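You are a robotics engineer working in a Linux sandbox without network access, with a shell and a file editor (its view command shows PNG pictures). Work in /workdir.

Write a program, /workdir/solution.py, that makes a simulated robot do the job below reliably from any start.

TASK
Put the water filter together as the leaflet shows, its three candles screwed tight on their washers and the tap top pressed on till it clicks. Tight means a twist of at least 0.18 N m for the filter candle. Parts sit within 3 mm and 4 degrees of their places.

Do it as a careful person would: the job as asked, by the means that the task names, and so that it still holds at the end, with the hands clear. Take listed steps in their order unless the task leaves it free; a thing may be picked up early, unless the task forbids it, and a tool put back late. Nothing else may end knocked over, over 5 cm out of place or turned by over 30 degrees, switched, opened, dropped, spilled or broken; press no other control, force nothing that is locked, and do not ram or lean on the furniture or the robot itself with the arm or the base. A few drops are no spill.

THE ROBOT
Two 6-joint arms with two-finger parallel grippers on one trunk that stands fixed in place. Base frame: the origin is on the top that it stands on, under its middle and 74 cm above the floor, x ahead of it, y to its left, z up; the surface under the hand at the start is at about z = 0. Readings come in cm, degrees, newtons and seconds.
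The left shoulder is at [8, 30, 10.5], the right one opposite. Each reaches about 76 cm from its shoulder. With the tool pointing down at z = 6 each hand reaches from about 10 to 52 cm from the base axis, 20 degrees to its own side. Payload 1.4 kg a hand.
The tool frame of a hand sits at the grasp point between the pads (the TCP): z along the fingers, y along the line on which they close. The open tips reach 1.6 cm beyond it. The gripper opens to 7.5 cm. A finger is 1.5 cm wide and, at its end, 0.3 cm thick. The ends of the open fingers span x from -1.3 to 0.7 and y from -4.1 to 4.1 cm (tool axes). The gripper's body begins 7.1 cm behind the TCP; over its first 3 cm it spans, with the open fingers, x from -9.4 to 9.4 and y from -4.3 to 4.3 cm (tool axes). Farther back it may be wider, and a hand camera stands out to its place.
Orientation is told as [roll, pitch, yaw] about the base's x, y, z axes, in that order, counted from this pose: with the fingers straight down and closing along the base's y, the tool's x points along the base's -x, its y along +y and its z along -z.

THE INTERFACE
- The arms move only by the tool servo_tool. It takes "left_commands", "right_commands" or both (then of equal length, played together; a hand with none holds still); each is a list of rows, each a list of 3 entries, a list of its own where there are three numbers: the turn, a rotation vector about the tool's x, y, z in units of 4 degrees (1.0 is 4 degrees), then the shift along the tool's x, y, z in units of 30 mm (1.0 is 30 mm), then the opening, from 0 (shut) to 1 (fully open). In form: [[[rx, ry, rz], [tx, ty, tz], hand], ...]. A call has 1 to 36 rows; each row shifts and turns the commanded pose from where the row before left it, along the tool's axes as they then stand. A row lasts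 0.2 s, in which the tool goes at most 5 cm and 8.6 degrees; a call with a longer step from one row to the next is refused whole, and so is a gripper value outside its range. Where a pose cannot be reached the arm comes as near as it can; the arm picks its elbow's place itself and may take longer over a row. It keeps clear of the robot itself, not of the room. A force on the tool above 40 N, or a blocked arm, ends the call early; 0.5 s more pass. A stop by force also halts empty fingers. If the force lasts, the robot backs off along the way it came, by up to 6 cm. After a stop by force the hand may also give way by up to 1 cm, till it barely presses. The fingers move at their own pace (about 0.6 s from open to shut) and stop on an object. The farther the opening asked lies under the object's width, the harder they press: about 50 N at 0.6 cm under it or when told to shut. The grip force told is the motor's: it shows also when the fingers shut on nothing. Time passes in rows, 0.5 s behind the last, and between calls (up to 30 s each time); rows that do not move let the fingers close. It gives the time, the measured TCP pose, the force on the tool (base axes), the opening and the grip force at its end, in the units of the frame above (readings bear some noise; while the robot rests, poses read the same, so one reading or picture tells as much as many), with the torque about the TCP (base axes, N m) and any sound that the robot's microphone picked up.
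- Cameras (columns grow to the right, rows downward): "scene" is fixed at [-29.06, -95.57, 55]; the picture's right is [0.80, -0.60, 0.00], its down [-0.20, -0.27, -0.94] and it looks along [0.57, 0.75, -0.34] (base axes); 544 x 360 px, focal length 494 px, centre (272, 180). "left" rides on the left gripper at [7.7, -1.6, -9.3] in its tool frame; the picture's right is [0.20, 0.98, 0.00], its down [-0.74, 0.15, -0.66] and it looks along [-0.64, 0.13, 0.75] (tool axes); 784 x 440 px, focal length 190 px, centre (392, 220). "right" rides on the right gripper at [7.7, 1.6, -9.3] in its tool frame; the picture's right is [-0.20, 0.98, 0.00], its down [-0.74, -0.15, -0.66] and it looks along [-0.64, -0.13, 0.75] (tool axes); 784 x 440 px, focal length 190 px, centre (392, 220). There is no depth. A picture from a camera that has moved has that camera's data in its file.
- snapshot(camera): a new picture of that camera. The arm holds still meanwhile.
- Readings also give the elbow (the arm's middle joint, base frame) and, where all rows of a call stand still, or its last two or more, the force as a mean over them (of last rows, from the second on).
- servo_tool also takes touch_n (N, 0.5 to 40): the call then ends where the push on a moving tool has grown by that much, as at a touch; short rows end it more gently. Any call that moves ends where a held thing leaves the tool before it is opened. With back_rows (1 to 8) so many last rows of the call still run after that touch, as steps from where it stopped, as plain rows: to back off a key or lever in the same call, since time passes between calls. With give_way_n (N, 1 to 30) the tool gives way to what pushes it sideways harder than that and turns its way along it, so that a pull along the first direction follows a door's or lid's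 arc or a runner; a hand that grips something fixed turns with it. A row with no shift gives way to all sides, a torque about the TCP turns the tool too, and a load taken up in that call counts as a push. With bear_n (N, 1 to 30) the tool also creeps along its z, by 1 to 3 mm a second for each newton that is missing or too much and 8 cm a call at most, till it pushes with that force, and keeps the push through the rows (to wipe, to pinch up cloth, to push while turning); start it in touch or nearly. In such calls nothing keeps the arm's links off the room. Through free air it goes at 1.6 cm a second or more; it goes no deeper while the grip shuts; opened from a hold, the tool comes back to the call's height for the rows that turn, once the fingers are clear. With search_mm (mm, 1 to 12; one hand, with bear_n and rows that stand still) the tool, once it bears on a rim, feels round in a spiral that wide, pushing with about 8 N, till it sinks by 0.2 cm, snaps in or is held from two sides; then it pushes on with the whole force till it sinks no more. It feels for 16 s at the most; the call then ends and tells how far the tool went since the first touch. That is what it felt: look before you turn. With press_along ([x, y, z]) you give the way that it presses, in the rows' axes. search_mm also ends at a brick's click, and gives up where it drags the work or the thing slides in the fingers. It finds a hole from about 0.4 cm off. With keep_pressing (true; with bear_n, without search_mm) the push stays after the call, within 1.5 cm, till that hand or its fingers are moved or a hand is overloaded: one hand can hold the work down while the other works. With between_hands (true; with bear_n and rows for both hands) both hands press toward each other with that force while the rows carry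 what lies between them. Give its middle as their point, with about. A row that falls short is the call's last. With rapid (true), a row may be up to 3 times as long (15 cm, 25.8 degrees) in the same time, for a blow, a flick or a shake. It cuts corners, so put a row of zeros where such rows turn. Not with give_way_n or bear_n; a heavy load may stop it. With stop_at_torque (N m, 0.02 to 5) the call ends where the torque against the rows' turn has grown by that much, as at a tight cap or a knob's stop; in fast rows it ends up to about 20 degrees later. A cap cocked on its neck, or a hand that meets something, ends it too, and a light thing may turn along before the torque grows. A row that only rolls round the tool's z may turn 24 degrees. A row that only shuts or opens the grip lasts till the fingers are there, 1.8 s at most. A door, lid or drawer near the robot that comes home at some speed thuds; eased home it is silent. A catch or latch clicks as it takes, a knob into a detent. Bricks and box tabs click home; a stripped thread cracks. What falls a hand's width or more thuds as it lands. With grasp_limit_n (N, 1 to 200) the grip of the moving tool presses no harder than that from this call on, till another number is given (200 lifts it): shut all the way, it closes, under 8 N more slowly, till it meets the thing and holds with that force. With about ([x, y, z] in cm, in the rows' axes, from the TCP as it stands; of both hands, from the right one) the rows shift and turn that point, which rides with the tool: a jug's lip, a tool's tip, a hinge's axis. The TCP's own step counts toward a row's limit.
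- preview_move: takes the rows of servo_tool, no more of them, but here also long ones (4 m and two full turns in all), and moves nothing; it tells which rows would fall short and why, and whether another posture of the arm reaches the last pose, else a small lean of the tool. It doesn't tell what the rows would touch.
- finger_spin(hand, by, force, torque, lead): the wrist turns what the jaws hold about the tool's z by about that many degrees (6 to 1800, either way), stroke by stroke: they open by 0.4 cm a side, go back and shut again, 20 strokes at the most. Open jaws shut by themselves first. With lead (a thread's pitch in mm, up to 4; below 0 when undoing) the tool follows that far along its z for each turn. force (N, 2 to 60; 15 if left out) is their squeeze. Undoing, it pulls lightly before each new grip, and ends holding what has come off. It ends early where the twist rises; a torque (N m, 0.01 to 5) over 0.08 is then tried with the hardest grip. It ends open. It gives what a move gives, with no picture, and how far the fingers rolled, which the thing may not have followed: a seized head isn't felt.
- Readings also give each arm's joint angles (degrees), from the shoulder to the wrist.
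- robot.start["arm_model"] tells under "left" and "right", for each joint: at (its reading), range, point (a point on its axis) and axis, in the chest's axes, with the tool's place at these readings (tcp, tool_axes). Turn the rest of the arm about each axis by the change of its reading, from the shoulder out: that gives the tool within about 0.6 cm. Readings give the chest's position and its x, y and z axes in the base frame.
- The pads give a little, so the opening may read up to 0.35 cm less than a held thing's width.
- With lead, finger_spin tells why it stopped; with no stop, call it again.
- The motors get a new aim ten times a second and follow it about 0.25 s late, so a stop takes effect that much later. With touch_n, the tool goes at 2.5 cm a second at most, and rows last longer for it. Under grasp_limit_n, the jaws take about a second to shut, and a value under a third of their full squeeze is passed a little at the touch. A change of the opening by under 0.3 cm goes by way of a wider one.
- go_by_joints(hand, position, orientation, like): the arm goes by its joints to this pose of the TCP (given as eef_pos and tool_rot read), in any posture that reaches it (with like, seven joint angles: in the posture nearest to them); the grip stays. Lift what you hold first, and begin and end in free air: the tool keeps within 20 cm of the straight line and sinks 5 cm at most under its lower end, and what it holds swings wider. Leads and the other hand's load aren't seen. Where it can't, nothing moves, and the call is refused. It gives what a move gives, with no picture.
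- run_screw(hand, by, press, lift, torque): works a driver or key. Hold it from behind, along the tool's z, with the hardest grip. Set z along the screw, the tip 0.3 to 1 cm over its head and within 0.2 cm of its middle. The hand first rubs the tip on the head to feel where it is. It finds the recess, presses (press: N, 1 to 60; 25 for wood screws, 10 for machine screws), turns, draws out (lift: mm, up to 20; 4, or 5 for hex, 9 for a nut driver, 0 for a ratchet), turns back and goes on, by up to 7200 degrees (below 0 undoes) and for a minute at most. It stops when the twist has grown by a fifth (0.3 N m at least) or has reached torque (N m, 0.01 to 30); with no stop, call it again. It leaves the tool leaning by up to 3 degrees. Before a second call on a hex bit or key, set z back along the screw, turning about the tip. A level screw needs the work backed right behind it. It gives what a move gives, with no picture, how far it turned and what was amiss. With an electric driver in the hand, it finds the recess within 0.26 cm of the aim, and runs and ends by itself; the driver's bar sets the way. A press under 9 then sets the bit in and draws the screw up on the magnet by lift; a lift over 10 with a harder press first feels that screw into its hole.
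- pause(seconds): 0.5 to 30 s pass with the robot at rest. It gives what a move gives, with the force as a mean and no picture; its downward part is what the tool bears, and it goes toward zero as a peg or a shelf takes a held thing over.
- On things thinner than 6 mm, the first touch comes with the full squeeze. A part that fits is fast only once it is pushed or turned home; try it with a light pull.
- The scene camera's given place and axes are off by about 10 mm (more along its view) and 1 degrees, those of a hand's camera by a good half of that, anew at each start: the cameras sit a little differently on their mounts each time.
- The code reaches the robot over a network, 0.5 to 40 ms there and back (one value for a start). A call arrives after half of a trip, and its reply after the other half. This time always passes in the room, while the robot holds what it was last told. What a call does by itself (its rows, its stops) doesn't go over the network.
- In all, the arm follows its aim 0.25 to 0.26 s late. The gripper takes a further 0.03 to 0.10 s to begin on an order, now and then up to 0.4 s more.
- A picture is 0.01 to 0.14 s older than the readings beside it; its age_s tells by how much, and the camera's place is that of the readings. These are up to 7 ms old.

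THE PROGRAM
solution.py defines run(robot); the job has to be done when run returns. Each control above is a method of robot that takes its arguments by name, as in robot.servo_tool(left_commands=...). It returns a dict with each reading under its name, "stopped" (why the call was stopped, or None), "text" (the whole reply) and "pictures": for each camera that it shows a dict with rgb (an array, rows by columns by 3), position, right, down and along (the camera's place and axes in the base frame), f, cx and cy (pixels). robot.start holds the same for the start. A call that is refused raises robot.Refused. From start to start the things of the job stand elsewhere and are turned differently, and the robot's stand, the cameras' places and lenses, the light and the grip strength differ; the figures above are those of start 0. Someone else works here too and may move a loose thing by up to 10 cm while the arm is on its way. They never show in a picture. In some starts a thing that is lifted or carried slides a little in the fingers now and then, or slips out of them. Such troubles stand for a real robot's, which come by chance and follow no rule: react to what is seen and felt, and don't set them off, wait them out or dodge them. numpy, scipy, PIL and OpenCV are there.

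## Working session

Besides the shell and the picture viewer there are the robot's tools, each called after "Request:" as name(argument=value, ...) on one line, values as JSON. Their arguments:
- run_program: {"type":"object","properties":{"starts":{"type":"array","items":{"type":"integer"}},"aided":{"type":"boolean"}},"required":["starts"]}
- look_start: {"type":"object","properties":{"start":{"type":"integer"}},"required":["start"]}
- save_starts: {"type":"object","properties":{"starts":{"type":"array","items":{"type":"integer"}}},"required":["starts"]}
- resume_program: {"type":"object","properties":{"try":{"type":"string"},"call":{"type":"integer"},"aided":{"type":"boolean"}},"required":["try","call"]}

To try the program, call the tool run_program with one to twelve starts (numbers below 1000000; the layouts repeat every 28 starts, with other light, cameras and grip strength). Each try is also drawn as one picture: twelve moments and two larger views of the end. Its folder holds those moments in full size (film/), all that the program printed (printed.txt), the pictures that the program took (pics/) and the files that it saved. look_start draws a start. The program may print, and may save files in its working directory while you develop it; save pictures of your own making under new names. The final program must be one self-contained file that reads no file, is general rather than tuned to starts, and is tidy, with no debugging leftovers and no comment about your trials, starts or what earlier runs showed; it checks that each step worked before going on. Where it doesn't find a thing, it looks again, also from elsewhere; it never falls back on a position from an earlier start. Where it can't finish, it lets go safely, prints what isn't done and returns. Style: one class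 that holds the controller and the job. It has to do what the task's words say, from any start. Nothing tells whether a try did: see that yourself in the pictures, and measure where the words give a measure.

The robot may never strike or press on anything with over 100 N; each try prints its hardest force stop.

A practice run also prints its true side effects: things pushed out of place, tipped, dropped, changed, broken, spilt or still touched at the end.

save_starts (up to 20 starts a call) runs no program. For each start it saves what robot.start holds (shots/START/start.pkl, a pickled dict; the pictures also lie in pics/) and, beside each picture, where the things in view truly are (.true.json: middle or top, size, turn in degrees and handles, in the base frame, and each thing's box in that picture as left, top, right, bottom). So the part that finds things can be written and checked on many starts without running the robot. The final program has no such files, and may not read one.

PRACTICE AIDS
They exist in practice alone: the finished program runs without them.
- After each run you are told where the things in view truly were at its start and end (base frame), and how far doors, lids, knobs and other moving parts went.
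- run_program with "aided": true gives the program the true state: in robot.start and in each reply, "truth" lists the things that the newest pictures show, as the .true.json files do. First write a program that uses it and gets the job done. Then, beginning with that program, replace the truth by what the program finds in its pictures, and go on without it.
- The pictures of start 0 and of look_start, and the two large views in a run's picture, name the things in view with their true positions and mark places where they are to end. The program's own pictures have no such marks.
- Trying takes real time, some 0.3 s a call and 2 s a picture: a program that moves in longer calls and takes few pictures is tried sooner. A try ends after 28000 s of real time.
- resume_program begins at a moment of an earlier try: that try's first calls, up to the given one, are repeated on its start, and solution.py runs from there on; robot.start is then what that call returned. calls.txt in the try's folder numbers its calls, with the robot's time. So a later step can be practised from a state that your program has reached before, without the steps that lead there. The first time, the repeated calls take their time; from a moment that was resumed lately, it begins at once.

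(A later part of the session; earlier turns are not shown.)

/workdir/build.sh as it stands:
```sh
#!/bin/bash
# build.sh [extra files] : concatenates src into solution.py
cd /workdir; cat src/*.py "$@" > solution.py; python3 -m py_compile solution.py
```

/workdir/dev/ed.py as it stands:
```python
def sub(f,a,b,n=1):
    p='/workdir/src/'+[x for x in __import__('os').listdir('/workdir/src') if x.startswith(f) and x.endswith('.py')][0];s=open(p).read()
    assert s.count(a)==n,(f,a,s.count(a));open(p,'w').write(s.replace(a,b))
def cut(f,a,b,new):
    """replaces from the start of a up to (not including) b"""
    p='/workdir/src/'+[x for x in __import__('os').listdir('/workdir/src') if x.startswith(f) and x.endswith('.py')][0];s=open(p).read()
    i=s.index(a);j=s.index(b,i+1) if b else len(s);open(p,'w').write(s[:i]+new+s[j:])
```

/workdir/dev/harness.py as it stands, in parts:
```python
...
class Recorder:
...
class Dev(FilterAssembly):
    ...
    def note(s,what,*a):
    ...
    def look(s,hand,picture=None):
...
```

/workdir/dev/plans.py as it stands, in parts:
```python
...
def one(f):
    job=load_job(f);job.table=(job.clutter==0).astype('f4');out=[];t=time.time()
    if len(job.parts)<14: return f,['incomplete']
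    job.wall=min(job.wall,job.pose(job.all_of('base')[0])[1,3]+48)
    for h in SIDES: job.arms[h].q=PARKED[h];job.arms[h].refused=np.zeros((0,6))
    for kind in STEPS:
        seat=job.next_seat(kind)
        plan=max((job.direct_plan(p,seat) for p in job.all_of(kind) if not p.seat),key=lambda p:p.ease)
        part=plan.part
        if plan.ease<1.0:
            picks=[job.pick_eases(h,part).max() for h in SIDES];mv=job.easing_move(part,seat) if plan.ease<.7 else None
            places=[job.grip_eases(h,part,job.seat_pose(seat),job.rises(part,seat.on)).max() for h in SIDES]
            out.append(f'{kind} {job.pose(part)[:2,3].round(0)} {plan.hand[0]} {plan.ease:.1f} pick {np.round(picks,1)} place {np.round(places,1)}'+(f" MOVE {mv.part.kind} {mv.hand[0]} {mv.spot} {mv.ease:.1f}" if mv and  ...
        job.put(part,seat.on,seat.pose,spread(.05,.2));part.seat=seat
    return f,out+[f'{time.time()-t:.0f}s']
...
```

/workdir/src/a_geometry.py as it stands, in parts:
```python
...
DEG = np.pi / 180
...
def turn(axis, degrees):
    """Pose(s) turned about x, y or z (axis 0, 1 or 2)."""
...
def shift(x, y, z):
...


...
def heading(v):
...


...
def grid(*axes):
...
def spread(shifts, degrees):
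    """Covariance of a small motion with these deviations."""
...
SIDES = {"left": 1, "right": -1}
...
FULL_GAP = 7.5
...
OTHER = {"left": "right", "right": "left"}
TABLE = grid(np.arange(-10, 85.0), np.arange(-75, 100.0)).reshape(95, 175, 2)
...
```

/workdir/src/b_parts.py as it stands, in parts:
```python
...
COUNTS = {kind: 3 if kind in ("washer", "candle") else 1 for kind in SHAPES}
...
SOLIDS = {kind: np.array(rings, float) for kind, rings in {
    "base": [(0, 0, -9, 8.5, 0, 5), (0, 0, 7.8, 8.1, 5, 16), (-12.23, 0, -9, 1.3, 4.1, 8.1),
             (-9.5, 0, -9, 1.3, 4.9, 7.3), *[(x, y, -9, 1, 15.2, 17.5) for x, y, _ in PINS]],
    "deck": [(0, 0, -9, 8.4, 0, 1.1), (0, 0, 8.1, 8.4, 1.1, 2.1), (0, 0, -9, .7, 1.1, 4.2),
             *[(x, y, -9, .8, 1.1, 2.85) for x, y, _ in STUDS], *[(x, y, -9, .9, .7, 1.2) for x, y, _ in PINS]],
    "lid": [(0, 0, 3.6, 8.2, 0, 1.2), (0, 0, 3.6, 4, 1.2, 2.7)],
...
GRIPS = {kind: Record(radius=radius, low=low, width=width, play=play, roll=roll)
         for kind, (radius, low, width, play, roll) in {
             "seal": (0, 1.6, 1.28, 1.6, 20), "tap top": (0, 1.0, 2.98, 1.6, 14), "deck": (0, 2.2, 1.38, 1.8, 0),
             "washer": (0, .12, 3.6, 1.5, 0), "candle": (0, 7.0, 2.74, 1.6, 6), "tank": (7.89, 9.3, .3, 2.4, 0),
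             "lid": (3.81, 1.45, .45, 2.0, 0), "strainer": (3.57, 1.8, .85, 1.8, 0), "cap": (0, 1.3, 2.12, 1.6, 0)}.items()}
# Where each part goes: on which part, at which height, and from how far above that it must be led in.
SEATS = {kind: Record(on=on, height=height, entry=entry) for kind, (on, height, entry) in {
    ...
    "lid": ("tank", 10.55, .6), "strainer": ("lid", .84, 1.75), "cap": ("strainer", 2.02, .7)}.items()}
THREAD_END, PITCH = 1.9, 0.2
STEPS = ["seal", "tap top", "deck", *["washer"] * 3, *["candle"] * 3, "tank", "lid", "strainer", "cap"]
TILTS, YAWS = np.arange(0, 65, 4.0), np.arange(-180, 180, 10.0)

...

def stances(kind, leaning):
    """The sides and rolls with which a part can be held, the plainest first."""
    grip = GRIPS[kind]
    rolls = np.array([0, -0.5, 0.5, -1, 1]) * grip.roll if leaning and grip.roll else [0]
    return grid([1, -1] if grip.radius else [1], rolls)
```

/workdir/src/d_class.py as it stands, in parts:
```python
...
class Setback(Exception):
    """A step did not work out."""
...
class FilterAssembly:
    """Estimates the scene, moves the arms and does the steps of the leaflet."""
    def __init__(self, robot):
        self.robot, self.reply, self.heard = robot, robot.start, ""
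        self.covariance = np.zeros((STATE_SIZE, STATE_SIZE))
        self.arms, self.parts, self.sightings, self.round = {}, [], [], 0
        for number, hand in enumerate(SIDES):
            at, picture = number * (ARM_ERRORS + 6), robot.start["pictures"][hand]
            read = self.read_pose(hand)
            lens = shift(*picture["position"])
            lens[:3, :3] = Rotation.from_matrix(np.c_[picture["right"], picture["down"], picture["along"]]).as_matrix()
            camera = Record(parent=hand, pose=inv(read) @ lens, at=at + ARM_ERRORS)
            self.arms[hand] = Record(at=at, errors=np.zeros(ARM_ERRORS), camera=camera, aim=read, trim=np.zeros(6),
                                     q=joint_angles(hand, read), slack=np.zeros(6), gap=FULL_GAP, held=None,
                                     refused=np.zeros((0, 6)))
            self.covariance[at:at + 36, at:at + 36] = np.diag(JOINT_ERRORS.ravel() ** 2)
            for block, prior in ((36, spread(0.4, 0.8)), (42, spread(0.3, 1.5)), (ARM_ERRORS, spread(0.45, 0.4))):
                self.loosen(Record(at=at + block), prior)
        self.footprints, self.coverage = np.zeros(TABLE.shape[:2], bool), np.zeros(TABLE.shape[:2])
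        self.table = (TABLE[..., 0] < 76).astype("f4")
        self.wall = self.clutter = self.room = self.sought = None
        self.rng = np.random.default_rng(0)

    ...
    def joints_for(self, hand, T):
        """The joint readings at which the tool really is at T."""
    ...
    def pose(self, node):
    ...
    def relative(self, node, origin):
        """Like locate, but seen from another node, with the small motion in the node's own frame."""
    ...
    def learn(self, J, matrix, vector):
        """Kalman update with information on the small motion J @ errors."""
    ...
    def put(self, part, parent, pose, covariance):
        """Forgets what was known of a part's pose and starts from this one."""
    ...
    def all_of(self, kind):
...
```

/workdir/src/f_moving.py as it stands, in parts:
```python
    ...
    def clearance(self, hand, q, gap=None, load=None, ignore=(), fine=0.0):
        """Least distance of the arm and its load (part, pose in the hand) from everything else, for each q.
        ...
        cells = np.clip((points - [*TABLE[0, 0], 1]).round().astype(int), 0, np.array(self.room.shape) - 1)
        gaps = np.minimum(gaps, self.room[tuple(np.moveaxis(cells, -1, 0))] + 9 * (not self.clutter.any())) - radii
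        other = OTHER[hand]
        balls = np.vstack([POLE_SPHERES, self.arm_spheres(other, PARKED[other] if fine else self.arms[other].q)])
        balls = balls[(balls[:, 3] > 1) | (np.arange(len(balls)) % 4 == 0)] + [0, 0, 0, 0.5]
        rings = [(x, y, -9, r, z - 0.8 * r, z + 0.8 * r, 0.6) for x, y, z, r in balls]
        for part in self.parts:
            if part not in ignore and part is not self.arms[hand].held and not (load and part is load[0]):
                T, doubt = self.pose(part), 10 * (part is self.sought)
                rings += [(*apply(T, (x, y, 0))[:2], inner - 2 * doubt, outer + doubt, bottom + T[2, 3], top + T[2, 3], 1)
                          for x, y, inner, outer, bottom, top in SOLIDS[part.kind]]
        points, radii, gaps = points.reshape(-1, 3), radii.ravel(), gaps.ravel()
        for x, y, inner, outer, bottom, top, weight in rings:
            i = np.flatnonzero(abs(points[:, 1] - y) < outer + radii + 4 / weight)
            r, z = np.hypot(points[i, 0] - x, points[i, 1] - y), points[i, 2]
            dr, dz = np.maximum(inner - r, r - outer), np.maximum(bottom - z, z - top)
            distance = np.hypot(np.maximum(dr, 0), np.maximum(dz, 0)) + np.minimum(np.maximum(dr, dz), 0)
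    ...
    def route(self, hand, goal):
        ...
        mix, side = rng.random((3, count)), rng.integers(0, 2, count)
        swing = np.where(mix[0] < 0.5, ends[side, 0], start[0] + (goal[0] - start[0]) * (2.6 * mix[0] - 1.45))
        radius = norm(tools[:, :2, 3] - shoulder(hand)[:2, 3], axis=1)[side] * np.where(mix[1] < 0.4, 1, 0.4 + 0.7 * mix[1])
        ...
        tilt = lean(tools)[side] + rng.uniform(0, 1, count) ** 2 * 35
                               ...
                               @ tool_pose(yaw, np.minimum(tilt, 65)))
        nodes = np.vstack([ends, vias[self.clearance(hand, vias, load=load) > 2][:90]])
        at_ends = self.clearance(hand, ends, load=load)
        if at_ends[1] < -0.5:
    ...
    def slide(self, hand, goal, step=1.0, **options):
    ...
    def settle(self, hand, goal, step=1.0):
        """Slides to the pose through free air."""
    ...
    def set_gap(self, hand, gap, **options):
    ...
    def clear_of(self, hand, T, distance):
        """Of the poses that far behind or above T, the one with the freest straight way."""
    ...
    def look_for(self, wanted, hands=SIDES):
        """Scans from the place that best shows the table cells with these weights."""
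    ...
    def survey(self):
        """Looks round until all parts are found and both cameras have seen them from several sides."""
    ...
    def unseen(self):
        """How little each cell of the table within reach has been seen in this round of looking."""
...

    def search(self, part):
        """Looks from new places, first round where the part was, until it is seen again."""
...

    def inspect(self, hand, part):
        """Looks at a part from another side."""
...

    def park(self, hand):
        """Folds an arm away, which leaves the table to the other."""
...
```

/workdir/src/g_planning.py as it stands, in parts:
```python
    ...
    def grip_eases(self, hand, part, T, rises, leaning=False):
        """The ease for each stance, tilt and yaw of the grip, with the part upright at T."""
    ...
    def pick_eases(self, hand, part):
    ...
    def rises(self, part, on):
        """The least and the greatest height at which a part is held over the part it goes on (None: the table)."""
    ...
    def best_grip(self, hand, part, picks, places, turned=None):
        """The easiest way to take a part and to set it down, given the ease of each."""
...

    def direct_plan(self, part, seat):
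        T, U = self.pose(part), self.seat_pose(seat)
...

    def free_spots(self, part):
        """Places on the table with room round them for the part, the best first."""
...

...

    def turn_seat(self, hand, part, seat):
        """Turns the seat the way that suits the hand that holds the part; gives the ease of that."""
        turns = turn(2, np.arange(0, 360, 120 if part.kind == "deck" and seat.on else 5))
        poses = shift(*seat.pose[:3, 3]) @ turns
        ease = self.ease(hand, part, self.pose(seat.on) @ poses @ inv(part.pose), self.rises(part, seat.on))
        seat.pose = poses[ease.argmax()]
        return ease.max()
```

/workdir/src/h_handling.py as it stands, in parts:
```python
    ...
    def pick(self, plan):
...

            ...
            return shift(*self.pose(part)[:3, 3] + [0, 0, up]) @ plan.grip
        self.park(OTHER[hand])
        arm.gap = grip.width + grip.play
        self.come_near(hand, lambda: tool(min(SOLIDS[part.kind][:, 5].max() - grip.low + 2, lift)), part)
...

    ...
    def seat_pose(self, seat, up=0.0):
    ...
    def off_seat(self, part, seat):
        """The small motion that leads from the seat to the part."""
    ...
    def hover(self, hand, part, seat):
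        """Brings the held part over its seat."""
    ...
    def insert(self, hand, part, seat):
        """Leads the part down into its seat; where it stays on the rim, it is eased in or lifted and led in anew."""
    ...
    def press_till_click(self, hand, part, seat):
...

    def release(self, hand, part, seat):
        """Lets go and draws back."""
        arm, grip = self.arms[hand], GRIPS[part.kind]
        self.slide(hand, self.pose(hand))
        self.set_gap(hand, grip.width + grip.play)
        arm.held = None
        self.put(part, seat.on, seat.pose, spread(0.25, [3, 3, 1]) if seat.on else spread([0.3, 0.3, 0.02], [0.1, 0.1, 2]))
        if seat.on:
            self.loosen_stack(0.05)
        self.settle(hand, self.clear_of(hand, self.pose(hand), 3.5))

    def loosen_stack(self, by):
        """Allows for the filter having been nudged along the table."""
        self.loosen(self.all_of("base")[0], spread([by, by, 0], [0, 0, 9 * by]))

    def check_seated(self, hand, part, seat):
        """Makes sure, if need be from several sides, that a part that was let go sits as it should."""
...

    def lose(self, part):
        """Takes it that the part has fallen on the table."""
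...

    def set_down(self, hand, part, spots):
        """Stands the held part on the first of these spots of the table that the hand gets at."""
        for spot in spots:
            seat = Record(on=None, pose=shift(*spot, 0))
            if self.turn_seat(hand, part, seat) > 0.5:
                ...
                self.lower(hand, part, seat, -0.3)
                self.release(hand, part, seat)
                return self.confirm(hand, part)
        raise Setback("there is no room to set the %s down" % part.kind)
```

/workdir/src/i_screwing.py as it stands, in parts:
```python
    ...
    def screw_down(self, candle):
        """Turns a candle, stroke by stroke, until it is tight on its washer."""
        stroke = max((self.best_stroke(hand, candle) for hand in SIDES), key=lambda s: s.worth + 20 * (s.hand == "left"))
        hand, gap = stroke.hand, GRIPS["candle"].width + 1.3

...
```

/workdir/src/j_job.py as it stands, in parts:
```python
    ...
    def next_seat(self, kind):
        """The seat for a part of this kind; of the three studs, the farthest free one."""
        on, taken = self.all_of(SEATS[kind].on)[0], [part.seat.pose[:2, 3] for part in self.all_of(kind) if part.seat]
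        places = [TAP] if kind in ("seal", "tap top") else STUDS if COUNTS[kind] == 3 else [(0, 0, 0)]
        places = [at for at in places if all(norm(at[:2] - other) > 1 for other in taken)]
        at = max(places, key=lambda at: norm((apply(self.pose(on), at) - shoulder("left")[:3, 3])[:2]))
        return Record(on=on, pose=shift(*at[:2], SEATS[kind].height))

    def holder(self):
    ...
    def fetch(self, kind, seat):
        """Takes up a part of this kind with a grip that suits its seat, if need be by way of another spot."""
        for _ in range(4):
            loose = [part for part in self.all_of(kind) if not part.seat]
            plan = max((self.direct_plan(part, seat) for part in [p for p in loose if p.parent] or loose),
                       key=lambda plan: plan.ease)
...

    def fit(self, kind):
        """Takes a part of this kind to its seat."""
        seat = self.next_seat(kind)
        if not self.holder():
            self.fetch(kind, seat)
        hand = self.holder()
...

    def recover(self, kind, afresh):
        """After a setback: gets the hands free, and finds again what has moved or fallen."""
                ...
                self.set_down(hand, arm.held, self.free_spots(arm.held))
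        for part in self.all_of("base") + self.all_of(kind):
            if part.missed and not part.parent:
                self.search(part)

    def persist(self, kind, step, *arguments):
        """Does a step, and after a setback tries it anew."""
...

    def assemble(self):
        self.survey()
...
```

```bash
cd /workdir; cat > dev/_e.py <<'E'
from ed import *
cut('b_','# Where each part goes','THREAD_END','''# Where each part goes: on which part, at which height, from how far above that it must be led in,
# and how far it may be canted as it is put there, since it then drops flat by itself.
SEATS = {kind: Record(on=on, height=height, entry=entry, cant=cant) for kind, (on, height, entry, cant) in {
    "seal": ("base", 6.8, 1.3, 0), "tap top": ("base", 7.1, 2.25, 0), "deck": ("base", 15.3, 1.35, 0),
    "washer": ("deck", 1.1, 1.75, 0), "candle": ("deck", 2.5, .35, 0), "tank": ("deck", 1.1, 1.0, 0),
    "lid": ("tank", 10.55, .6, 4), "strainer": ("lid", .84, 1.75, 8), "cap": ("strainer", 2.02, .7, 12)}.items()}
''')
sub('b_','TILTS, YAWS = np.arange(0, 65, 4.0)','TILTS, YAWS = np.arange(0, 73, 4.0)')
cut('g_','    def direct_plan','    def free_spots','''    def seat_eases(self, hand, part, seat):
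        """Like grip_eases at the seat, where a canted part makes up for a hand that is tilted too little."""
        upright = self.grip_eases(hand, part, self.seat_pose(seat), self.rises(part, seat.on))
        eases = upright.copy()
        for steps in range(1, SEATS[part.kind].cant // 4 + 1):
            eases[:, :-steps] = np.maximum(eases[:, :-steps], upright[:, steps:] * cant_worth(part.kind, 4 * steps))
        return eases

    def direct_plan(self, part, seat):
        turned = heading(self.seat_pose(seat)[:2, 0]) - heading(self.pose(part)[:2, 0]) if part.kind == "deck" else None
        plans = [self.best_grip(hand, part, self.pick_eases(hand, part), self.seat_eases(hand, part, seat), turned)
                 for hand in SIDES]
        return max(plans, key=lambda plan: plan.ease + 0.3 * (plan.hand == "left" and plan.ease > 0.6))

''')
cut('g_','    def turn_seat',None,'''    def turn_seat(self, hand, part, seat):
        """Turns and cants the seat the way that suits the hand that holds the part; gives the ease of that."""
        yaws, cants = grid(np.arange(0, 360, 120 if part.kind == "deck" and seat.on else 5),
                           np.arange(0, SEATS[part.kind].cant + 1 if seat.on else 1, 4)).T
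        toward = turn(2, heading(part.pose[1, :2]) - 90) @ shift(0, 0, SEATS[part.kind].entry)
        raised = shift(0, 0, SOLIDS[part.kind][:, 3].max() * np.sin(cants * DEG))
        poses = shift(*seat.place) @ turn(2, yaws) @ toward @ raised @ turn(1, -cants) @ inv(toward)
        ease = self.ease(hand, part, self.pose(seat.on) @ poses @ inv(part.pose), self.rises(part, seat.on))
        seat.pose = poses[(ease * cant_worth(part.kind, cants)).argmax()]
        return ease.max()
''')
sub('b_','def stances(','''def cant_worth(kind, cant):
    """What is left of a grip's ease if the part has to drop flat from this cant."""
    return 1 - SOLIDS[kind][:, 3].max() ** 2 * cant / 500


def make_seat(on, place):
    return Record(on=on, place=place, pose=shift(*place))


def stances(''')
sub('h_','seat = Record(on=None, pose=shift(*spot, 0))','seat = make_seat(None, (*spot, 0))')
sub('j_','return Record(on=on, pose=shift(*at[:2], SEATS[kind].height))','return make_seat(on, (*at[:2], SEATS[kind].height))')
sub('j_','part.seat.pose[:2, 3] for','part.seat.place[:2] for')
sub('j_','norm(at[:2] - other)','norm(np.subtract(at[:2], other))')
sub('h_','''        arm.held = None
        self.put(part, seat.on''','''        arm.held, seat.pose = None, shift(*seat.place) @ turn(2, heading(seat.pose[:2, 0]))
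        self.put(part, seat.on''')
cut('f_','    def search(','    def inspect','''    def search(self, kind):
        """Looks from new places, first round where a part of this kind was, until all of them are seen."""
        def lost():
            return [part for part in self.all_of(kind) if part.missed and not part.parent]
        self.round, self.coverage = self.round + 1, np.zeros(TABLE.shape[:2])
        for _ in range(12):
            if not lost() and len(self.all_of(kind)) == COUNTS[kind]:
                return
            near = sum(norm(TABLE - part.pose[:2, 3], axis=-1) < 12 + SOLIDS[kind][0, 3] for part in lost())
            self.sought = lost()
            self.look_for(self.unseen() * (near + 0.03))
            self.sought = []
        if all(part.seat or part in lost() for part in self.all_of(kind)):
            raise Setback("the %s is nowhere to be seen" % kind)

''')
sub('f_','10 * (part is self.sought)','10 * (part in self.sought)')
sub('d_','self.wall = self.clutter = self.room = self.sought = None','self.wall, self.clutter, self.room, self.sought = None, None, None, []')
sub('j_','''        for part in self.all_of("base") + self.all_of(kind):
            if part.missed and not part.parent:
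                self.search(part)
''','')
sub('j_','''        seat = self.next_seat(kind)
        if not self.holder():
''','''        self.search("base")
        seat = self.next_seat(kind)
        if not self.holder():
            self.search(kind)
''')
sub('j_','''            loose = [part for part in self.all_of(kind) if not part.seat]
''','''            loose = [part for part in self.all_of(kind) if not part.seat and (part.parent or not part.missed)]
''')
sub('f_','''        nodes = np.vstack([ends, vias[self.clearance(hand, vias, load=load) > 2][:90]])
''','''        up, back = np.array([(4, 0), (0, 4), (3, 3), (8, 0), (0, 8), (6, 6)]).T[..., None]
        vias = np.vstack([self.joints_for(hand, shift(0, 0, up) @ tools @ shift(0, 0, -back)).reshape(-1, 6), vias])
        nodes = np.vstack([ends, vias[self.clearance(hand, vias, load=load) > np.where(np.arange(len(vias)) < 12, 0.5, 2)][:100]])
''')
E
cd dev; python3 _e.py; cd ..; grep -n "Record(" src/*.py | grep -v "^src/[abc]" | cut -c1-120; sed -i 's/job.arms\[h\].refused=np.zeros((0,6))/job.arms[h].refused=np.zeros((0,6));job.sought=[]/; s/job.grip_eases(h,part,job.seat_pose(seat),job.rises(part,seat.on))/job.seat_eases(h,part,seat)/' dev/plans.py; time OMP_NUM_THREADS=1 python3 dev/plans.py
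```

```text
src/d_class.py:25:            camera = Record(parent=hand, pose=inv(read) @ lens, at=at + ARM_ERRORS)
src/d_class.py:26:            self.arms[hand] = Record(at=at, errors=np.zeros(ARM_ERRORS), camera=camera, aim=read, trim
src/d_class.py:31:                self.loosen(Record(at=at + block), prior)
src/e_seeing.py:6:        view = Record(hand=hand, rgb=picture["rgb"].astype("f4"), focal=picture["f"], table=self.table
src/e_seeing.py:27:        self.arms[view.hand].sight = Record(focal=view.focal, centre=view.centre, free=1 - mask.astyp
src/e_seeing.py:212:                part = near or Record(kind=kind, at=min(free), seat=None)
src/e_seeing.py:233:        self.sightings.append(Record(hand=hand, q=arm.q, round=self.round, focal=view.focal, centre=
src/g_planning.py:41:        return Record(hand=hand, part=part, ease=min(both.max() / 1.4, picks[way, tilt, pick] + 0.2
src/g_planning.py:77:        picks, best = {hand: self.pick_eases(hand, part) for hand in SIDES}, Record(ease=-9)
src/i_screwing.py:11:            strokes.append(Record(worth=worth.max(), hand=hand, grip=grip_pose("candle", TILTS[tilt
0 021_start0 cap [ 46. -24.] l 0.7 pick [0.6 2. ] place [1.7 1.6] | 6s
1 021_start1 tap top [18. 32.] l 0.9 pick [1.3 0.9] place [1.8 1.3] | 4s
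2 021_start2 5s
3 021_start3 5s
4 021_start4 4s
5 021_start5 cap [ 46. -24.] l 0.7 pick [0.6 2. ] place [1.7 1.6] | 5s
6 023_start34 washer [ 32. -12.] r 1.0 pick [0.4 0.9] place [1.7 1.7] | washer [24.  3.] l 0.3 pick [ 0.1 -1. ] place [1.8 1.8] MOVE washer l [23. -9.] 0.1 | 9s
7 023_start35 tap top [55. 11.] l 0.4 pick [ 0.2 -0.8] place [1.8 1.7] MOVE tank l [56. 27.] 1.3 | 10s
8 022_start8 strainer [ 50. -12.] l 1.0 pick [0.8 2. ] place [1.7 1.6] | 5s
9 022_start9 strainer [ 49. -14.] l 1.0 pick [0.8 2. ] place [1.7 1.6] | 5s
10 023_start38 seal [54. -2.] r 1.0 pick [0.2 0.9] place [1.8 1.8] | 5s
11 023_start39 5s
12 023_start40 washer [17. 25.] l 0.5 pick [0.9 0.5] place [1.8 1.7] MOVE washer l [41. 24.] 1.0 | cap [ 49. -24.] r 0.6 pick [-1.  2.] place [1.7 1.6] MOVE cap r [26. -6.] 1.2 | 10s
14 023_start42 candle [15. 33.] r 0.9 pick [0.5 0.8] place [1.8 1.8] | 4s
17 023_start45 washer [15. 25.] r -0.8 pick [0.2 0.5] place [ 1.8 -1. ] MOVE washer r [35.  3.] 0.7 | 7s
18 023_start46 candle [19. 30.] l 0.9 pick [1.6 1.6] place [1.8 0.6] | 4s
20 023_start48 4s
21 023_start49 5s
22 023_start50 washer [6. 6.] l 0.9 pick [0.8 0.3] place [1.8 1.7] | 5s
real	0m56.104s
user	1m47.025s
sys	0m0.657s
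```

```bash
cd /workdir; cat > dev/_e.py <<'E'
from ed import *
sub('g_','plan.hand == "left" and plan.ease > 0.6','plan.hand == "left" and plan.ease > 0.9')
cut('h_','    def release(','    def loosen_stack','''    def release(self, hand, part, seat):
        """Takes the push off a part and lets go of it."""
        arm, grip = self.arms[hand], GRIPS[part.kind]
        self.slide(hand, self.pose(hand))
        self.set_gap(hand, grip.width + grip.play)
        arm.held, seat.pose = None, shift(*seat.place) @ turn(2, heading(seat.pose[:2, 0]))
        self.put(part, seat.on, seat.pose, spread(0.25, [3, 3, 1]) if seat.on else spread([0.3, 0.3, 0.02], [0.1, 0.1, 2]))
        if seat.on:
            self.loosen_stack(0.05)

    def draw_back(self, hand):
        self.settle(hand, self.clear_of(hand, self.pose(hand), 3.5))

''')
cut('h_','    def check_seated(','    def lose','''    def sits_right(self, hand, part, seat):
        """Tells, if need be from several sides, whether a part that was let go sits as it should."""
        self.draw_back(hand)
        for count in range(4):
            fit = (self.inspect(hand, part) if count else self.look(hand)).fits[part.at]
            off = self.off_seat(part, seat)
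            self.note("seated", hand, part, seat)
            right = norm(off[:2]) < 0.35 and off[2] < 0.2 and norm(off[3:5]) < 1.2 * DEG + 0.1 / SOLIDS[part.kind][0, 3]
            if right and fit and fit.good:
                break
        if part.missed and part.kind != "tank":
            self.lose(part)
            return False
        if right:
            matrix = inv(spread([0.06, 0.06, 0.02], [0.2, 0.2, 90]))
            self.learn(self.relative(part, seat.on)[1], matrix, -matrix @ off)
        return right

''')
sub('h_','''                self.release(hand, part, seat)
''','''                self.release(hand, part, seat)
                self.draw_back(hand)
''')
sub('i_','self.settle(hand, self.clear_of(hand, self.pose(hand), 3.5))','self.draw_back(hand)')
cut('j_','    def fit(','    def recover','''    def place(self, kind):
        """Takes a part of this kind to its seat and lets go of it there."""
        self.search("base")
        seat = self.next_seat(kind)
        if not self.holder():
            self.search(kind)
            self.fetch(kind, seat)
        hand = self.holder()
        part = self.arms[hand].held
        if self.turn_seat(hand, part, seat) < 0.1:
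            self.set_down(hand, part, self.free_spots(part))
            raise Setback("the %s needs another grip" % kind)
        self.park(OTHER[hand])
        self.hover(hand, part, seat)
        self.heard = ""
        self.insert(hand, part, seat)
        if kind == "tap top":
            self.press_till_click(hand, part, seat)
        self.release(hand, part, seat)
        return hand, part, seat

    def fit(self, kind):
        """Places a part of this kind until it sits right, and screws it down if it is a candle."""
        for _ in range(4):
            hand, part, seat = self.persist(kind, self.place, kind)
            if self.persist(kind, self.sits_right, hand, part, seat) or "snap" in self.heard and part.parent:
                part.seat = seat
                return self.persist(kind, self.screw_down, part) if kind == "candle" else None
            self.note("setback", Setback("does not sit right"))
        raise Setback("the %s does not sit right" % kind)

''')
cut('j_','    def assemble(',None,'''    def park_both(self):
        for hand in SIDES:
            self.park(hand)

    def withdraw(self):
        """Sets down what is still held and folds both arms away."""
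        try:
            if self.holder():
                self.persist(None, self.recover, None, True)
            self.persist(None, self.park_both)
        except Setback as setback:
            print("The arms are not folded away: %s." % setback)
            for hand, arm in self.arms.items():
                if arm.held:
                    self.slide(hand, shift(0, 0, -self.pose(arm.held)[2, 3]) @ self.pose(hand), touch_n=6)
                    self.set_gap(hand, FULL_GAP)

    def assemble(self):
        steps = list(STEPS)
        try:
            self.survey()
            while steps:
                self.note("step", steps[0])
                self.fit(steps[0])
                steps.pop(0)
            print("The water filter is put together.")
        except Setback as setback:
            print("Not fitted: %s (%s)." % (", ".join(steps), setback))
        self.withdraw()


def run(robot):
    FilterAssembly(robot).assemble()
''')
sub('i_','''        self.park(OTHER[hand])
''','''        self.park(OTHER[hand])
''')
sub('i_','''        stroke = max((self.best_stroke''','''        self.search("base")
        stroke = max((self.best_stroke''')
E
cd dev; python3 _e.py; cd ..
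cat > dev/x6.py <<'E'
@guarded
def run(robot,box):
    job=Dev(Recorder(robot));box.append(job)
    job.assemble()
E
cat > dev/x8.py <<'E'
class Quick(Dev):
    def screw_down(s,c): pass
@guarded
def run(robot,box):
    job=Quick(Recorder(robot));box.append(job)
    job.assemble()
E
./build.sh dev/harness.py dev/x8.py; du -sh runs; df -h /workdir | tail -1
```

```text
11G	runs
/dev/vda        252G   13G   69G  16% /
```

Request:
run_program(starts=[8,9,10,11,12,13,15,16], aided=true)

```text
start 8: the program ran to its end; ended at 579 s after 366 calls; force stops 0; side effects: none; picture: runs/024_start8/film.png
truly, at the start (base frame, cm): water filter base middle [40.0, 2.8, 8.8], turned -90.0 degrees; candle deck middle [32.9, 34.5, 2.1], turned -90.0 degrees; sealing washer middle [7.9, -10.1, 0.4], turned 63.0 degrees; sealing washer middle [8.9, 6.7, 0.4], turned -134.0 degrees; upper tank middle [55.6, 29.2, 5.6], turned -71.0 degrees; filter lid middle [30.5, -25.5, 1.4], turned -90.0 degrees; strainer cup middle [49.7, -12.8, 1.4], turned -89.0 degrees; filler cap middle [48.5, -26.8, 1.5], turned -72.0 degrees; tap top middle [8.4, -3.7, 1.6], turned 149.0 degrees; filter candle middle [22.8, 16.6, 4.2], turned -4.0 degrees; filter candle middle [15.5, 23.0, 4.2], turned -152.0 degrees; filter candle middle [18.5, -0.4, 4.2], turned 62.0 degrees; idli mould middle [46.5, -42.3, 2.1], turned -110.0 degrees; idli mould middle [30.0, -43.3, 2.1], turned -55.0 degrees; water filter leaflet middle [66.9, -15.0, 13.3], turned -90.0 degrees; steamer hood middle [51.0, -60.0, 8.8], turned -90.0 degrees
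truly, at the end (base frame, cm): water filter base middle [40.0, 2.8, 8.8], turned -90.0 degrees; candle deck middle [42.8, 2.8, 17.4], turned -90.0 degrees; upper tank middle [41.9, 2.9, 22.0], turned -109.0 degrees; filter lid middle [42.0, 2.9, 28.3], turned -67.0 degrees; strainer cup middle [42.0, 2.9, 29.3], turned -75.0 degrees; filler cap middle [42.0, 2.9, 31.5], turned -28.0 degrees; tap top middle [29.6, 2.8, 8.7], turned 30.0 degrees; filter candle middle [44.0, 6.5, 22.0], turned -45.0 degrees; filter candle middle [37.7, 2.9, 22.0], turned 132.0 degrees; filter candle middle [44.0, -0.8, 22.0], turned 92.0 degrees; idli mould middle [30.0, -43.3, 2.1], turned -55.0 degrees; idli mould middle [27.9, -59.0, 2.1], turned -90.0 degrees; idli mould middle [46.5, -42.3, 2.1], turned -110.0 degrees; steamer hood middle [51.0, -60.0, 8.8], turned -90.0 degrees; post knob middle [23.0, -72.0, 1.1], turned -90.0 degrees
The water filter is put together.

start 9: the program ran to its end; ended at 585 s after 378 calls; force stops 0; side effects: none; picture: runs/024_start9/film.png
truly, at the start (base frame, cm): water filter base middle [40.8, 2.8, 8.8], turned -94.0 degrees; candle deck middle [25.9, 34.6, 2.1], turned -165.0 degrees; sealing washer middle [35.9, -15.1, 0.4], turned 28.0 degrees; sealing washer middle [20.1, 1.2, 0.4], turned 178.0 degrees; upper tank middle [56.5, 29.5, 5.6], turned -162.0 degrees; filter lid middle [21.7, -24.0, 1.4], turned -94.0 degrees; strainer cup middle [50.0, -14.7, 1.4], turned -94.0 degrees; filler cap middle [46.7, -25.3, 1.5], turned 176.0 degrees; tap top middle [12.8, 0.4, 1.6], turned 59.0 degrees; filter candle middle [24.4, 18.4, 4.2], turned -80.0 degrees; filter candle middle [41.6, 21.5, 4.2],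 turned -97.0 degrees; filter candle middle [15.8, 15.6, 4.2], turned -49.0 degrees; idli mould middle [46.5, -42.3, 2.1], turned -110.0 degrees; idli mould middle [30.0, -43.3, 2.1], turned -55.0 degrees; water filter leaflet middle [66.9, -15.0, 13.3], turned -90.0 degrees; steamer hood middle [51.0, -60.0, 8.8], turned -90.0 degrees
truly, at the end (base frame, cm): water filter base middle [40.9, 2.7, 8.8], turned -94.0 degrees; candle deck middle [42.2, 1.9, 17.4], turned 146.0 degrees; sealing washer middle [38.6, 3.0, 16.8], turned -170.0 degrees; sealing washer middle [44.6, -1.2, 16.8], turned -116.0 degrees; upper tank middle [42.8, 2.7, 22.0], turned 157.0 degrees; filter lid middle [42.8, 2.7, 28.3], turned -56.0 degrees; strainer cup middle [42.9, 2.8, 29.3], turned -116.0 degrees; filler cap middle [42.9, 2.7, 31.5], turned -154.0 degrees; tap top middle [30.5, 3.4, 8.7], turned 172.0 degrees; filter candle middle [38.5, 2.9, 22.0], turned -131.0 degrees; filter candle middle [45.1, 6.1, 22.0], turned -118.0 degrees; filter candle middle [44.6, -1.1, 22.0], turned -91.0 degrees; idli mould middle [30.0, -43.3, 2.1], turned -55.0 degrees; idli mould middle [27.9, -59.0, 2.1], turned -90.0 degrees; idli mould middle [46.5, -42.3, 2.1], turned -110.0 degrees; steamer hood middle [51.0, -60.0, 8.8], turned -90.0 degrees
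The water filter is put together.

start 10: the program ran to its end; ended at 1071 s after 547 calls; force stops 0; side effects: none; picture: runs/024_start10/film.png
truly, at the start (base frame, cm): water filter base middle [39.7, 0.0, 8.8], turned -90.0 degrees; tap seal middle [54.1, -2.8, 1.3], turned 34.0 degrees; candle deck middle [34.4, 30.2, 2.1], turned -94.0 degrees; sealing washer middle [14.7, -16.2, 0.4], turned 106.0 degrees; sealing washer middle [10.9, 4.4, 0.4], turned 38.0 degrees; sealing washer middle [22.9, -8.2, 0.4], turned 80.0 degrees; upper tank middle [65.2, 14.5, 5.6], turned -9.0 degrees; filter lid middle [31.3, -30.5, 1.4], turned -90.0 degrees; strainer cup middle [47.4, -17.8, 1.4], turned -57.0 degrees; filler cap middle [48.1, -30.8, 1.5], turned -104.0 degrees; tap top middle [37.9, -17.5, 1.6], turned -79.0 degrees; filter candle middle [21.1, 5.8, 4.2], turned -50.0 degrees; filter candle middle [44.8, 15.6, 4.2], turned 166.0 degrees; filter candle middle [25.3, 14.0, 4.2], turned -65.0 degrees; idli mould middle [46.5, -47.3, 2.1], turned -110.0 degrees; idli mould middle [30.0, -48.3, 2.1], turned -55.0 degrees
truly, at the end (base frame, cm): water filter base middle [39.7, 0.0, 8.8], turned -90.0 degrees; candle deck middle [42.5, 0.0, 17.4], turned -90.0 degrees; sealing washer middle [37.4, 0.0, 16.8], turned 74.0 degrees; sealing washer middle [43.7, 3.6, 16.8], turned 98.0 degrees; upper tank middle [65.2, 14.5, 5.6], turned -9.0 degrees; filter lid middle [31.3, -30.5, 1.4], turned -90.0 degrees; strainer cup middle [47.4, -17.8, 1.4], turned -57.0 degrees; filler cap middle [48.1, -30.8, 1.5], turned -104.0 degrees; tap top middle [29.3, 0.0, 8.7], turned -86.0 degrees; filter candle middle [43.7, 3.6, 22.0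], turned 17.0 degrees; filter candle middle [49.8, 17.6, 2.3], turned 106.0 degrees; filter candle middle [43.7, -3.7, 22.0], turned -28.0 degrees; idli mould middle [30.0, -48.3, 2.1], turned -55.0 degrees; idli mould middle [27.9, -64.0, 2.1], turned -90.0 degrees; idli mould middle [46.5, -47.3, 2.1], turned -110.0 degrees
Not fitted: candle, tank, lid, strainer, cap (the candle is nowhere to be seen).

start 11: the program ran to its end; ended at 541 s after 351 calls; force stops 0; side effects: none; picture: runs/024_start11/film.png
truly, at the start (base frame, cm): water filter base middle [39.7, 0.0, 8.8], turned -90.0 degrees; tap seal middle [54.3, -5.6, 1.3], turned -13.0 degrees; candle deck middle [24.1, 29.1, 2.1], turned 168.0 degrees; sealing washer middle [20.2, -15.1, 0.4], turned 93.0 degrees; sealing washer middle [42.4, -15.6, 0.4], turned -150.0 degrees; sealing washer middle [15.5, -25.6, 0.4], turned 11.0 degrees; upper tank middle [53.6, 24.3, 5.6], turned -179.0 degrees; filter lid middle [32.4, -29.0, 1.4], turned -96.0 degrees; strainer cup middle [51.3, -17.7, 1.4], turned -88.0 degrees; filler cap middle [49.4, -30.2, 1.5], turned -122.0 degrees; tap top middle [18.9, -6.7, 1.6], turned -58.0 degrees; filter candle middle [39.4, 18.7, 4.2], turned 165.0 degrees; filter candle middle [21.7, 1.3, 4.2], turned 166.0 degrees; filter candle middle [27.7, -15.8, 4.2], turned -4.0 degrees; idli mould middle [46.5, -47.3, 2.1], turned -110.0 degrees; idli mould middle [30.0, -48.3, 2.1], turned -55.0 degrees
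truly, at the end (base frame, cm): water filter base middle [45.7, 5.6, 8.8], turned -91.0 degrees; candle deck middle [47.2, 6.3, 17.4], turned 29.0 degrees; upper tank middle [47.7, 5.5, 22.0], turned 171.0 degrees; filter lid middle [47.7, 5.5, 28.3], turned -61.0 degrees; strainer cup middle [47.7, 5.5, 29.3], turned -68.0 degrees; filler cap middle [47.6, 5.6, 31.5], turned -83.0 degrees; tap top middle [35.3, 5.7, 8.7], turned -57.0 degrees; filter candle middle [43.4, 5.6, 22.0], turned -169.0 degrees; filter candle middle [49.7, 9.2, 22.0], turned 32.0 degrees; idli mould middle [30.0, -48.3, 2.1], turned -55.0 degrees; idli mould middle [27.9, -64.0, 2.1], turned -90.0 degrees; idli mould middle [46.5, -47.3, 2.1], turned -110.0 degrees
The water filter is put together.

start 12: the program ran to its end; ended at 618 s after 426 calls; force stops 0; side effects: none; picture: runs/024_start12/film.png
truly, at the start (base frame, cm): water filter base middle [41.8, 4.8, 8.8], turned -94.0 degrees; candle deck middle [32.6, 33.3, 2.1], turned -86.0 degrees; sealing washer middle [40.9, -11.5, 0.4], turned 49.0 degrees; upper tank middle [55.3, 28.8, 5.6], turned 166.0 degrees; filter lid middle [30.5, -25.5, 1.4], turned -90.0 degrees; strainer cup middle [50.0, -10.9, 1.4], turned -91.0 degrees; filler cap middle [48.3, -23.7, 1.5], turned -7.0 degrees; tap top middle [16.2, -23.0, 1.6], turned 67.0 degrees; filter candle middle [22.8, -7.6, 4.2], turned -50.0 degrees; filter candle middle [16.0, 17.9, 4.2], turned 155.0 degrees; idli mould middle [46.5, -42.3, 2.1], turned -110.0 degrees; idli mould middle [30.0, -43.3, 2.1], turned -55.0 degrees; water filter leaflet middle [66.9, -15.0, 13.3], turned -90.0 degrees; steamer hood middle [51.0, -60.0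, 8.8], turned -90.0 degrees; idli mould middle [27.9, -59.0, 2.1], turned -90.0 degrees
truly, at the end (base frame, cm): water filter base middle [46.4, 10.2, 8.8], turned -95.0 degrees; candle deck middle [49.2, 10.0, 17.4], turned -95.0 degrees; upper tank middle [48.4, 10.0, 22.0], turned 144.0 degrees; filter lid middle [48.3, 9.9, 28.3], turned -56.0 degrees; strainer cup middle [48.3, 10.0, 29.3], turned -76.0 degrees; filler cap middle [48.4, 10.0, 31.5], turned 22.0 degrees; tap top middle [36.1, 11.1, 8.7], turned 120.0 degrees; filter candle middle [50.1, 6.2, 22.0], turned -21.0 degrees; filter candle middle [44.1, 10.4, 22.0], turned -130.0 degrees; filter candle middle [50.7, 13.5, 22.0], turned 6.0 degrees; idli mould middle [30.0, -43.3, 2.1], turned -55.0 degrees; idli mould middle [27.9, -59.0, 2.1], turned -90.0 degrees; idli mould middle [46.5, -42.3, 2.1], turned -110.0 degrees; steamer hood middle [51.0, -60.0, 8.8], turned -90.0 degrees
The water filter is put together.

start 13: the program ran to its end; ended at 570 s after 361 calls; force stops 0; side effects: none; picture: runs/024_start13/film.png
truly, at the start (base frame, cm): water filter base middle [39.7, 15.0, 8.8], turned -90.0 degrees; tap seal middle [30.1, 2.1, 1.3], turned -171.0 degrees; candle deck middle [26.0, 46.5, 2.1], turned -129.0 degrees; sealing washer middle [23.7, 6.6, 0.4], turned 71.0 degrees; sealing washer middle [34.8, 2.0, 0.4], turned -172.0 degrees; sealing washer middle [32.4, -9.5, 0.4], turned -85.0 degrees; upper tank middle [57.2, 40.2, 5.6], turned 168.0 degrees; filter lid middle [16.5, -12.3, 1.4], turned 97.0 degrees; strainer cup middle [49.5, -1.3, 1.4], turned -71.0 degrees; filler cap middle [44.2, -16.0, 1.5], turned -77.0 degrees; tap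 top middle [16.0, 2.9, 1.6], turned -49.0 degrees; filter candle middle [16.6, 23.4, 4.2], turned 87.0 degrees; filter candle middle [29.8, 28.6, 4.2], turned -92.0 degrees; filter candle middle [12.4, 13.0, 4.2], turned 60.0 degrees; idli mould middle [46.5, -32.3, 2.1], turned -110.0 degrees; idli mould middle [30.0, -33.3, 2.1], turned -55.0 degrees
truly, at the end (base frame, cm): water filter base middle [39.7, 15.0, 8.8], turned -90.0 degrees; candle deck middle [41.1, 14.3, 17.4], turned 150.0 degrees; upper tank middle [41.6, 15.1, 22.0], turned 140.0 degrees; filter lid middle [41.6, 15.1, 28.3], turned 152.0 degrees; strainer cup middle [41.7, 15.0, 29.3], turned -92.0 degrees; filler cap middle [41.7, 15.0, 31.5], turned -51.0 degrees; tap top middle [29.3, 15.0, 8.7], turned -14.0 degrees; filter candle middle [37.3, 15.1, 22.0], turned 52.0 degrees; filter candle middle [43.6, 11.4, 22.0], turned -147.0 degrees; filter candle middle [43.7, 18.7, 22.0], turned 75.0 degrees; idli mould middle [27.9, -49.0, 2.1], turned -90.0 degrees; idli mould middle [30.0, -33.3, 2.1], turned -55.0 degrees; steamer hood middle [51.0, -50.0, 8.8], turned -90.0 degrees; steamer dish middle [37.5, -66.0, 7.9], turned -90.0 degrees; idli mould middle [46.5, -32.3, 2.1], turned -110.0 degrees; peg block middle [23.2, -71.0, 0.8], turned -90.0 degrees
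The water filter is put together.

start 15: the program ran to its end; ended at 553 s after 368 calls; force stops 0; side effects: none; picture: runs/024_start15/film.png
truly, at the start (base frame, cm): water filter base middle [39.7, 5.0, 8.8], turned -90.0 degrees; candle deck middle [33.8, 34.2, 2.1], turned -89.0 degrees; sealing washer middle [36.6, -9.6, 0.4], turned 50.0 degrees; sealing washer middle [13.1, -10.0, 0.4], turned 88.0 degrees; sealing washer middle [27.5, -8.9, 0.4], turned -63.0 degrees; upper tank middle [62.3, 24.4, 5.6], turned -88.0 degrees; filter lid middle [30.5, -25.5, 1.4], turned -90.0 degrees; strainer cup middle [49.1, -12.8, 1.4], turned 88.0 degrees; filler cap middle [48.9, -24.3, 1.5], turned -82.0 degrees; tap top middle [20.8, -5.6, 1.6], turned -61.0 degrees; filter candle middle [19.3, 32.9, 4.2], turned 63.0 degrees; filter candle middle [30.7, 19.2, 4.2], turned 110.0 degrees; filter candle middle [16.7, 8.0, 4.2], turned 66.0 degrees; idli mould middle [46.5, -42.3, 2.1], turned -110.0 degrees; idli mould middle [30.0, -43.3, 2.1], turned -55.0 degrees; water filter leaflet middle [66.9, -15.0, 13.3], turned -90.0 degrees
truly, at the end (base frame, cm): water filter base middle [39.7, 5.0, 8.8], turned -90.0 degrees; candle deck middle [42.4, 5.1, 17.4], turned -90.0 degrees; upper tank middle [41.6, 5.1, 22.0], turned -106.0 degrees; filter lid middle [41.5, 5.1, 28.3], turned -68.0 degrees; strainer cup middle [41.5, 5.2, 29.3], turned 74.0 degrees; filler cap middle [41.5, 5.3, 31.5], turned -17.0 degrees; tap top middle [29.3, 5.0, 8.7], turned -36.0 degrees; filter candle middle [37.4, 5.1, 22.0], turned 3.0 degrees; filter candle middle [43.7, 8.7, 22.0], turned 137.0 degrees; idli mould middle [30.0, -43.3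, 2.1], turned -55.0 degrees; idli mould middle [27.9, -59.0, 2.1], turned -90.0 degrees; idli mould middle [46.5, -42.3, 2.1], turned -110.0 degrees; steamer hood middle [51.0, -60.0, 8.8], turned -90.0 degrees
The water filter is put together.

start 16: the program ran to its end; ended at 83 s after 37 calls; force stops 0; side effects: none; picture: runs/024_start16/film.png
truly, at the start (base frame, cm): water filter base middle [39.7, 35.0, 8.8], turned -90.0 degrees; tap seal middle [56.1, 46.1, 1.3], turned 120.0 degrees; candle deck middle [34.3, 64.4, 2.1], turned -89.0 degrees; sealing washer middle [19.0, 17.6, 0.4], turned -97.0 degrees; sealing washer middle [15.8, 35.0, 0.4], turned 43.0 degrees; sealing washer middle [18.7, 24.6, 0.4], turned -131.0 degrees; upper tank middle [58.5, 59.1, 5.6], turned 75.0 degrees; filter lid middle [30.5, 4.5, 1.4], turned -90.0 degrees; strainer cup middle [47.6, 18.0, 1.4], turned -82.0 degrees; filler cap middle [47.3, 4.5, 1.5], turned -96.0 degrees; tap top middle [35.0, 19.7, 1.6], turned -158.0 degrees; filter candle middle [13.2, 48.7, 4.2], turned -24.0 degrees; filter candle middle [13.6, 57.6, 4.2], turned -36.0 degrees; filter candle middle [21.9, 48.3, 4.2], turned -20.0 degrees; steamer hood middle [51.0, -30.0, 8.8], turned -90.0 degrees; idli mould middle [27.9, -29.0, 2.1], turned -90.0 degrees
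truly, at the end (base frame, cm): water filter base middle [39.7, 35.0, 8.8], turned -90.0 degrees; tap seal middle [56.1, 46.1, 1.3], turned 120.0 degrees; candle deck middle [34.3, 64.4, 2.1], turned -89.0 degrees; sealing washer middle [15.8, 35.0, 0.4], turned 43.0 degrees; upper tank middle [58.5, 59.1, 5.6], turned 75.0 degrees; filter lid middle [30.5, 4.5, 1.4], turned -90.0 degrees; strainer cup middle [47.6, 18.0, 1.4], turned -82.0 degrees; filler cap middle [47.3, 4.5, 1.5], turned -96.0 degrees; filter candle middle [13.2, 48.7, 4.2], turned -24.0 degrees; filter candle middle [13.6, 57.6, 4.2], turned -36.0 degrees; filter candle middle [21.9, 48.3, 4.2], turned -20.0 degrees; post knob middle [23.0, -42.0, 1.1], turned -90.0 degrees; idli mould middle [27.9, -29.0, 2.1], turned -90.0 degrees; steamer dish middle [37.5, -46.0, 7.9], turned -90.0 degrees; idli middle [26.2, -63.7, 1.5], turned -90.0 degrees; idli middle [34.0, -63.7, 1.5], turned -90.0 degrees
Not fitted: seal, tap top, deck, washer, washer, washer, candle, candle, candle, tank, lid, strainer, cap (no free path for the left hand).
```

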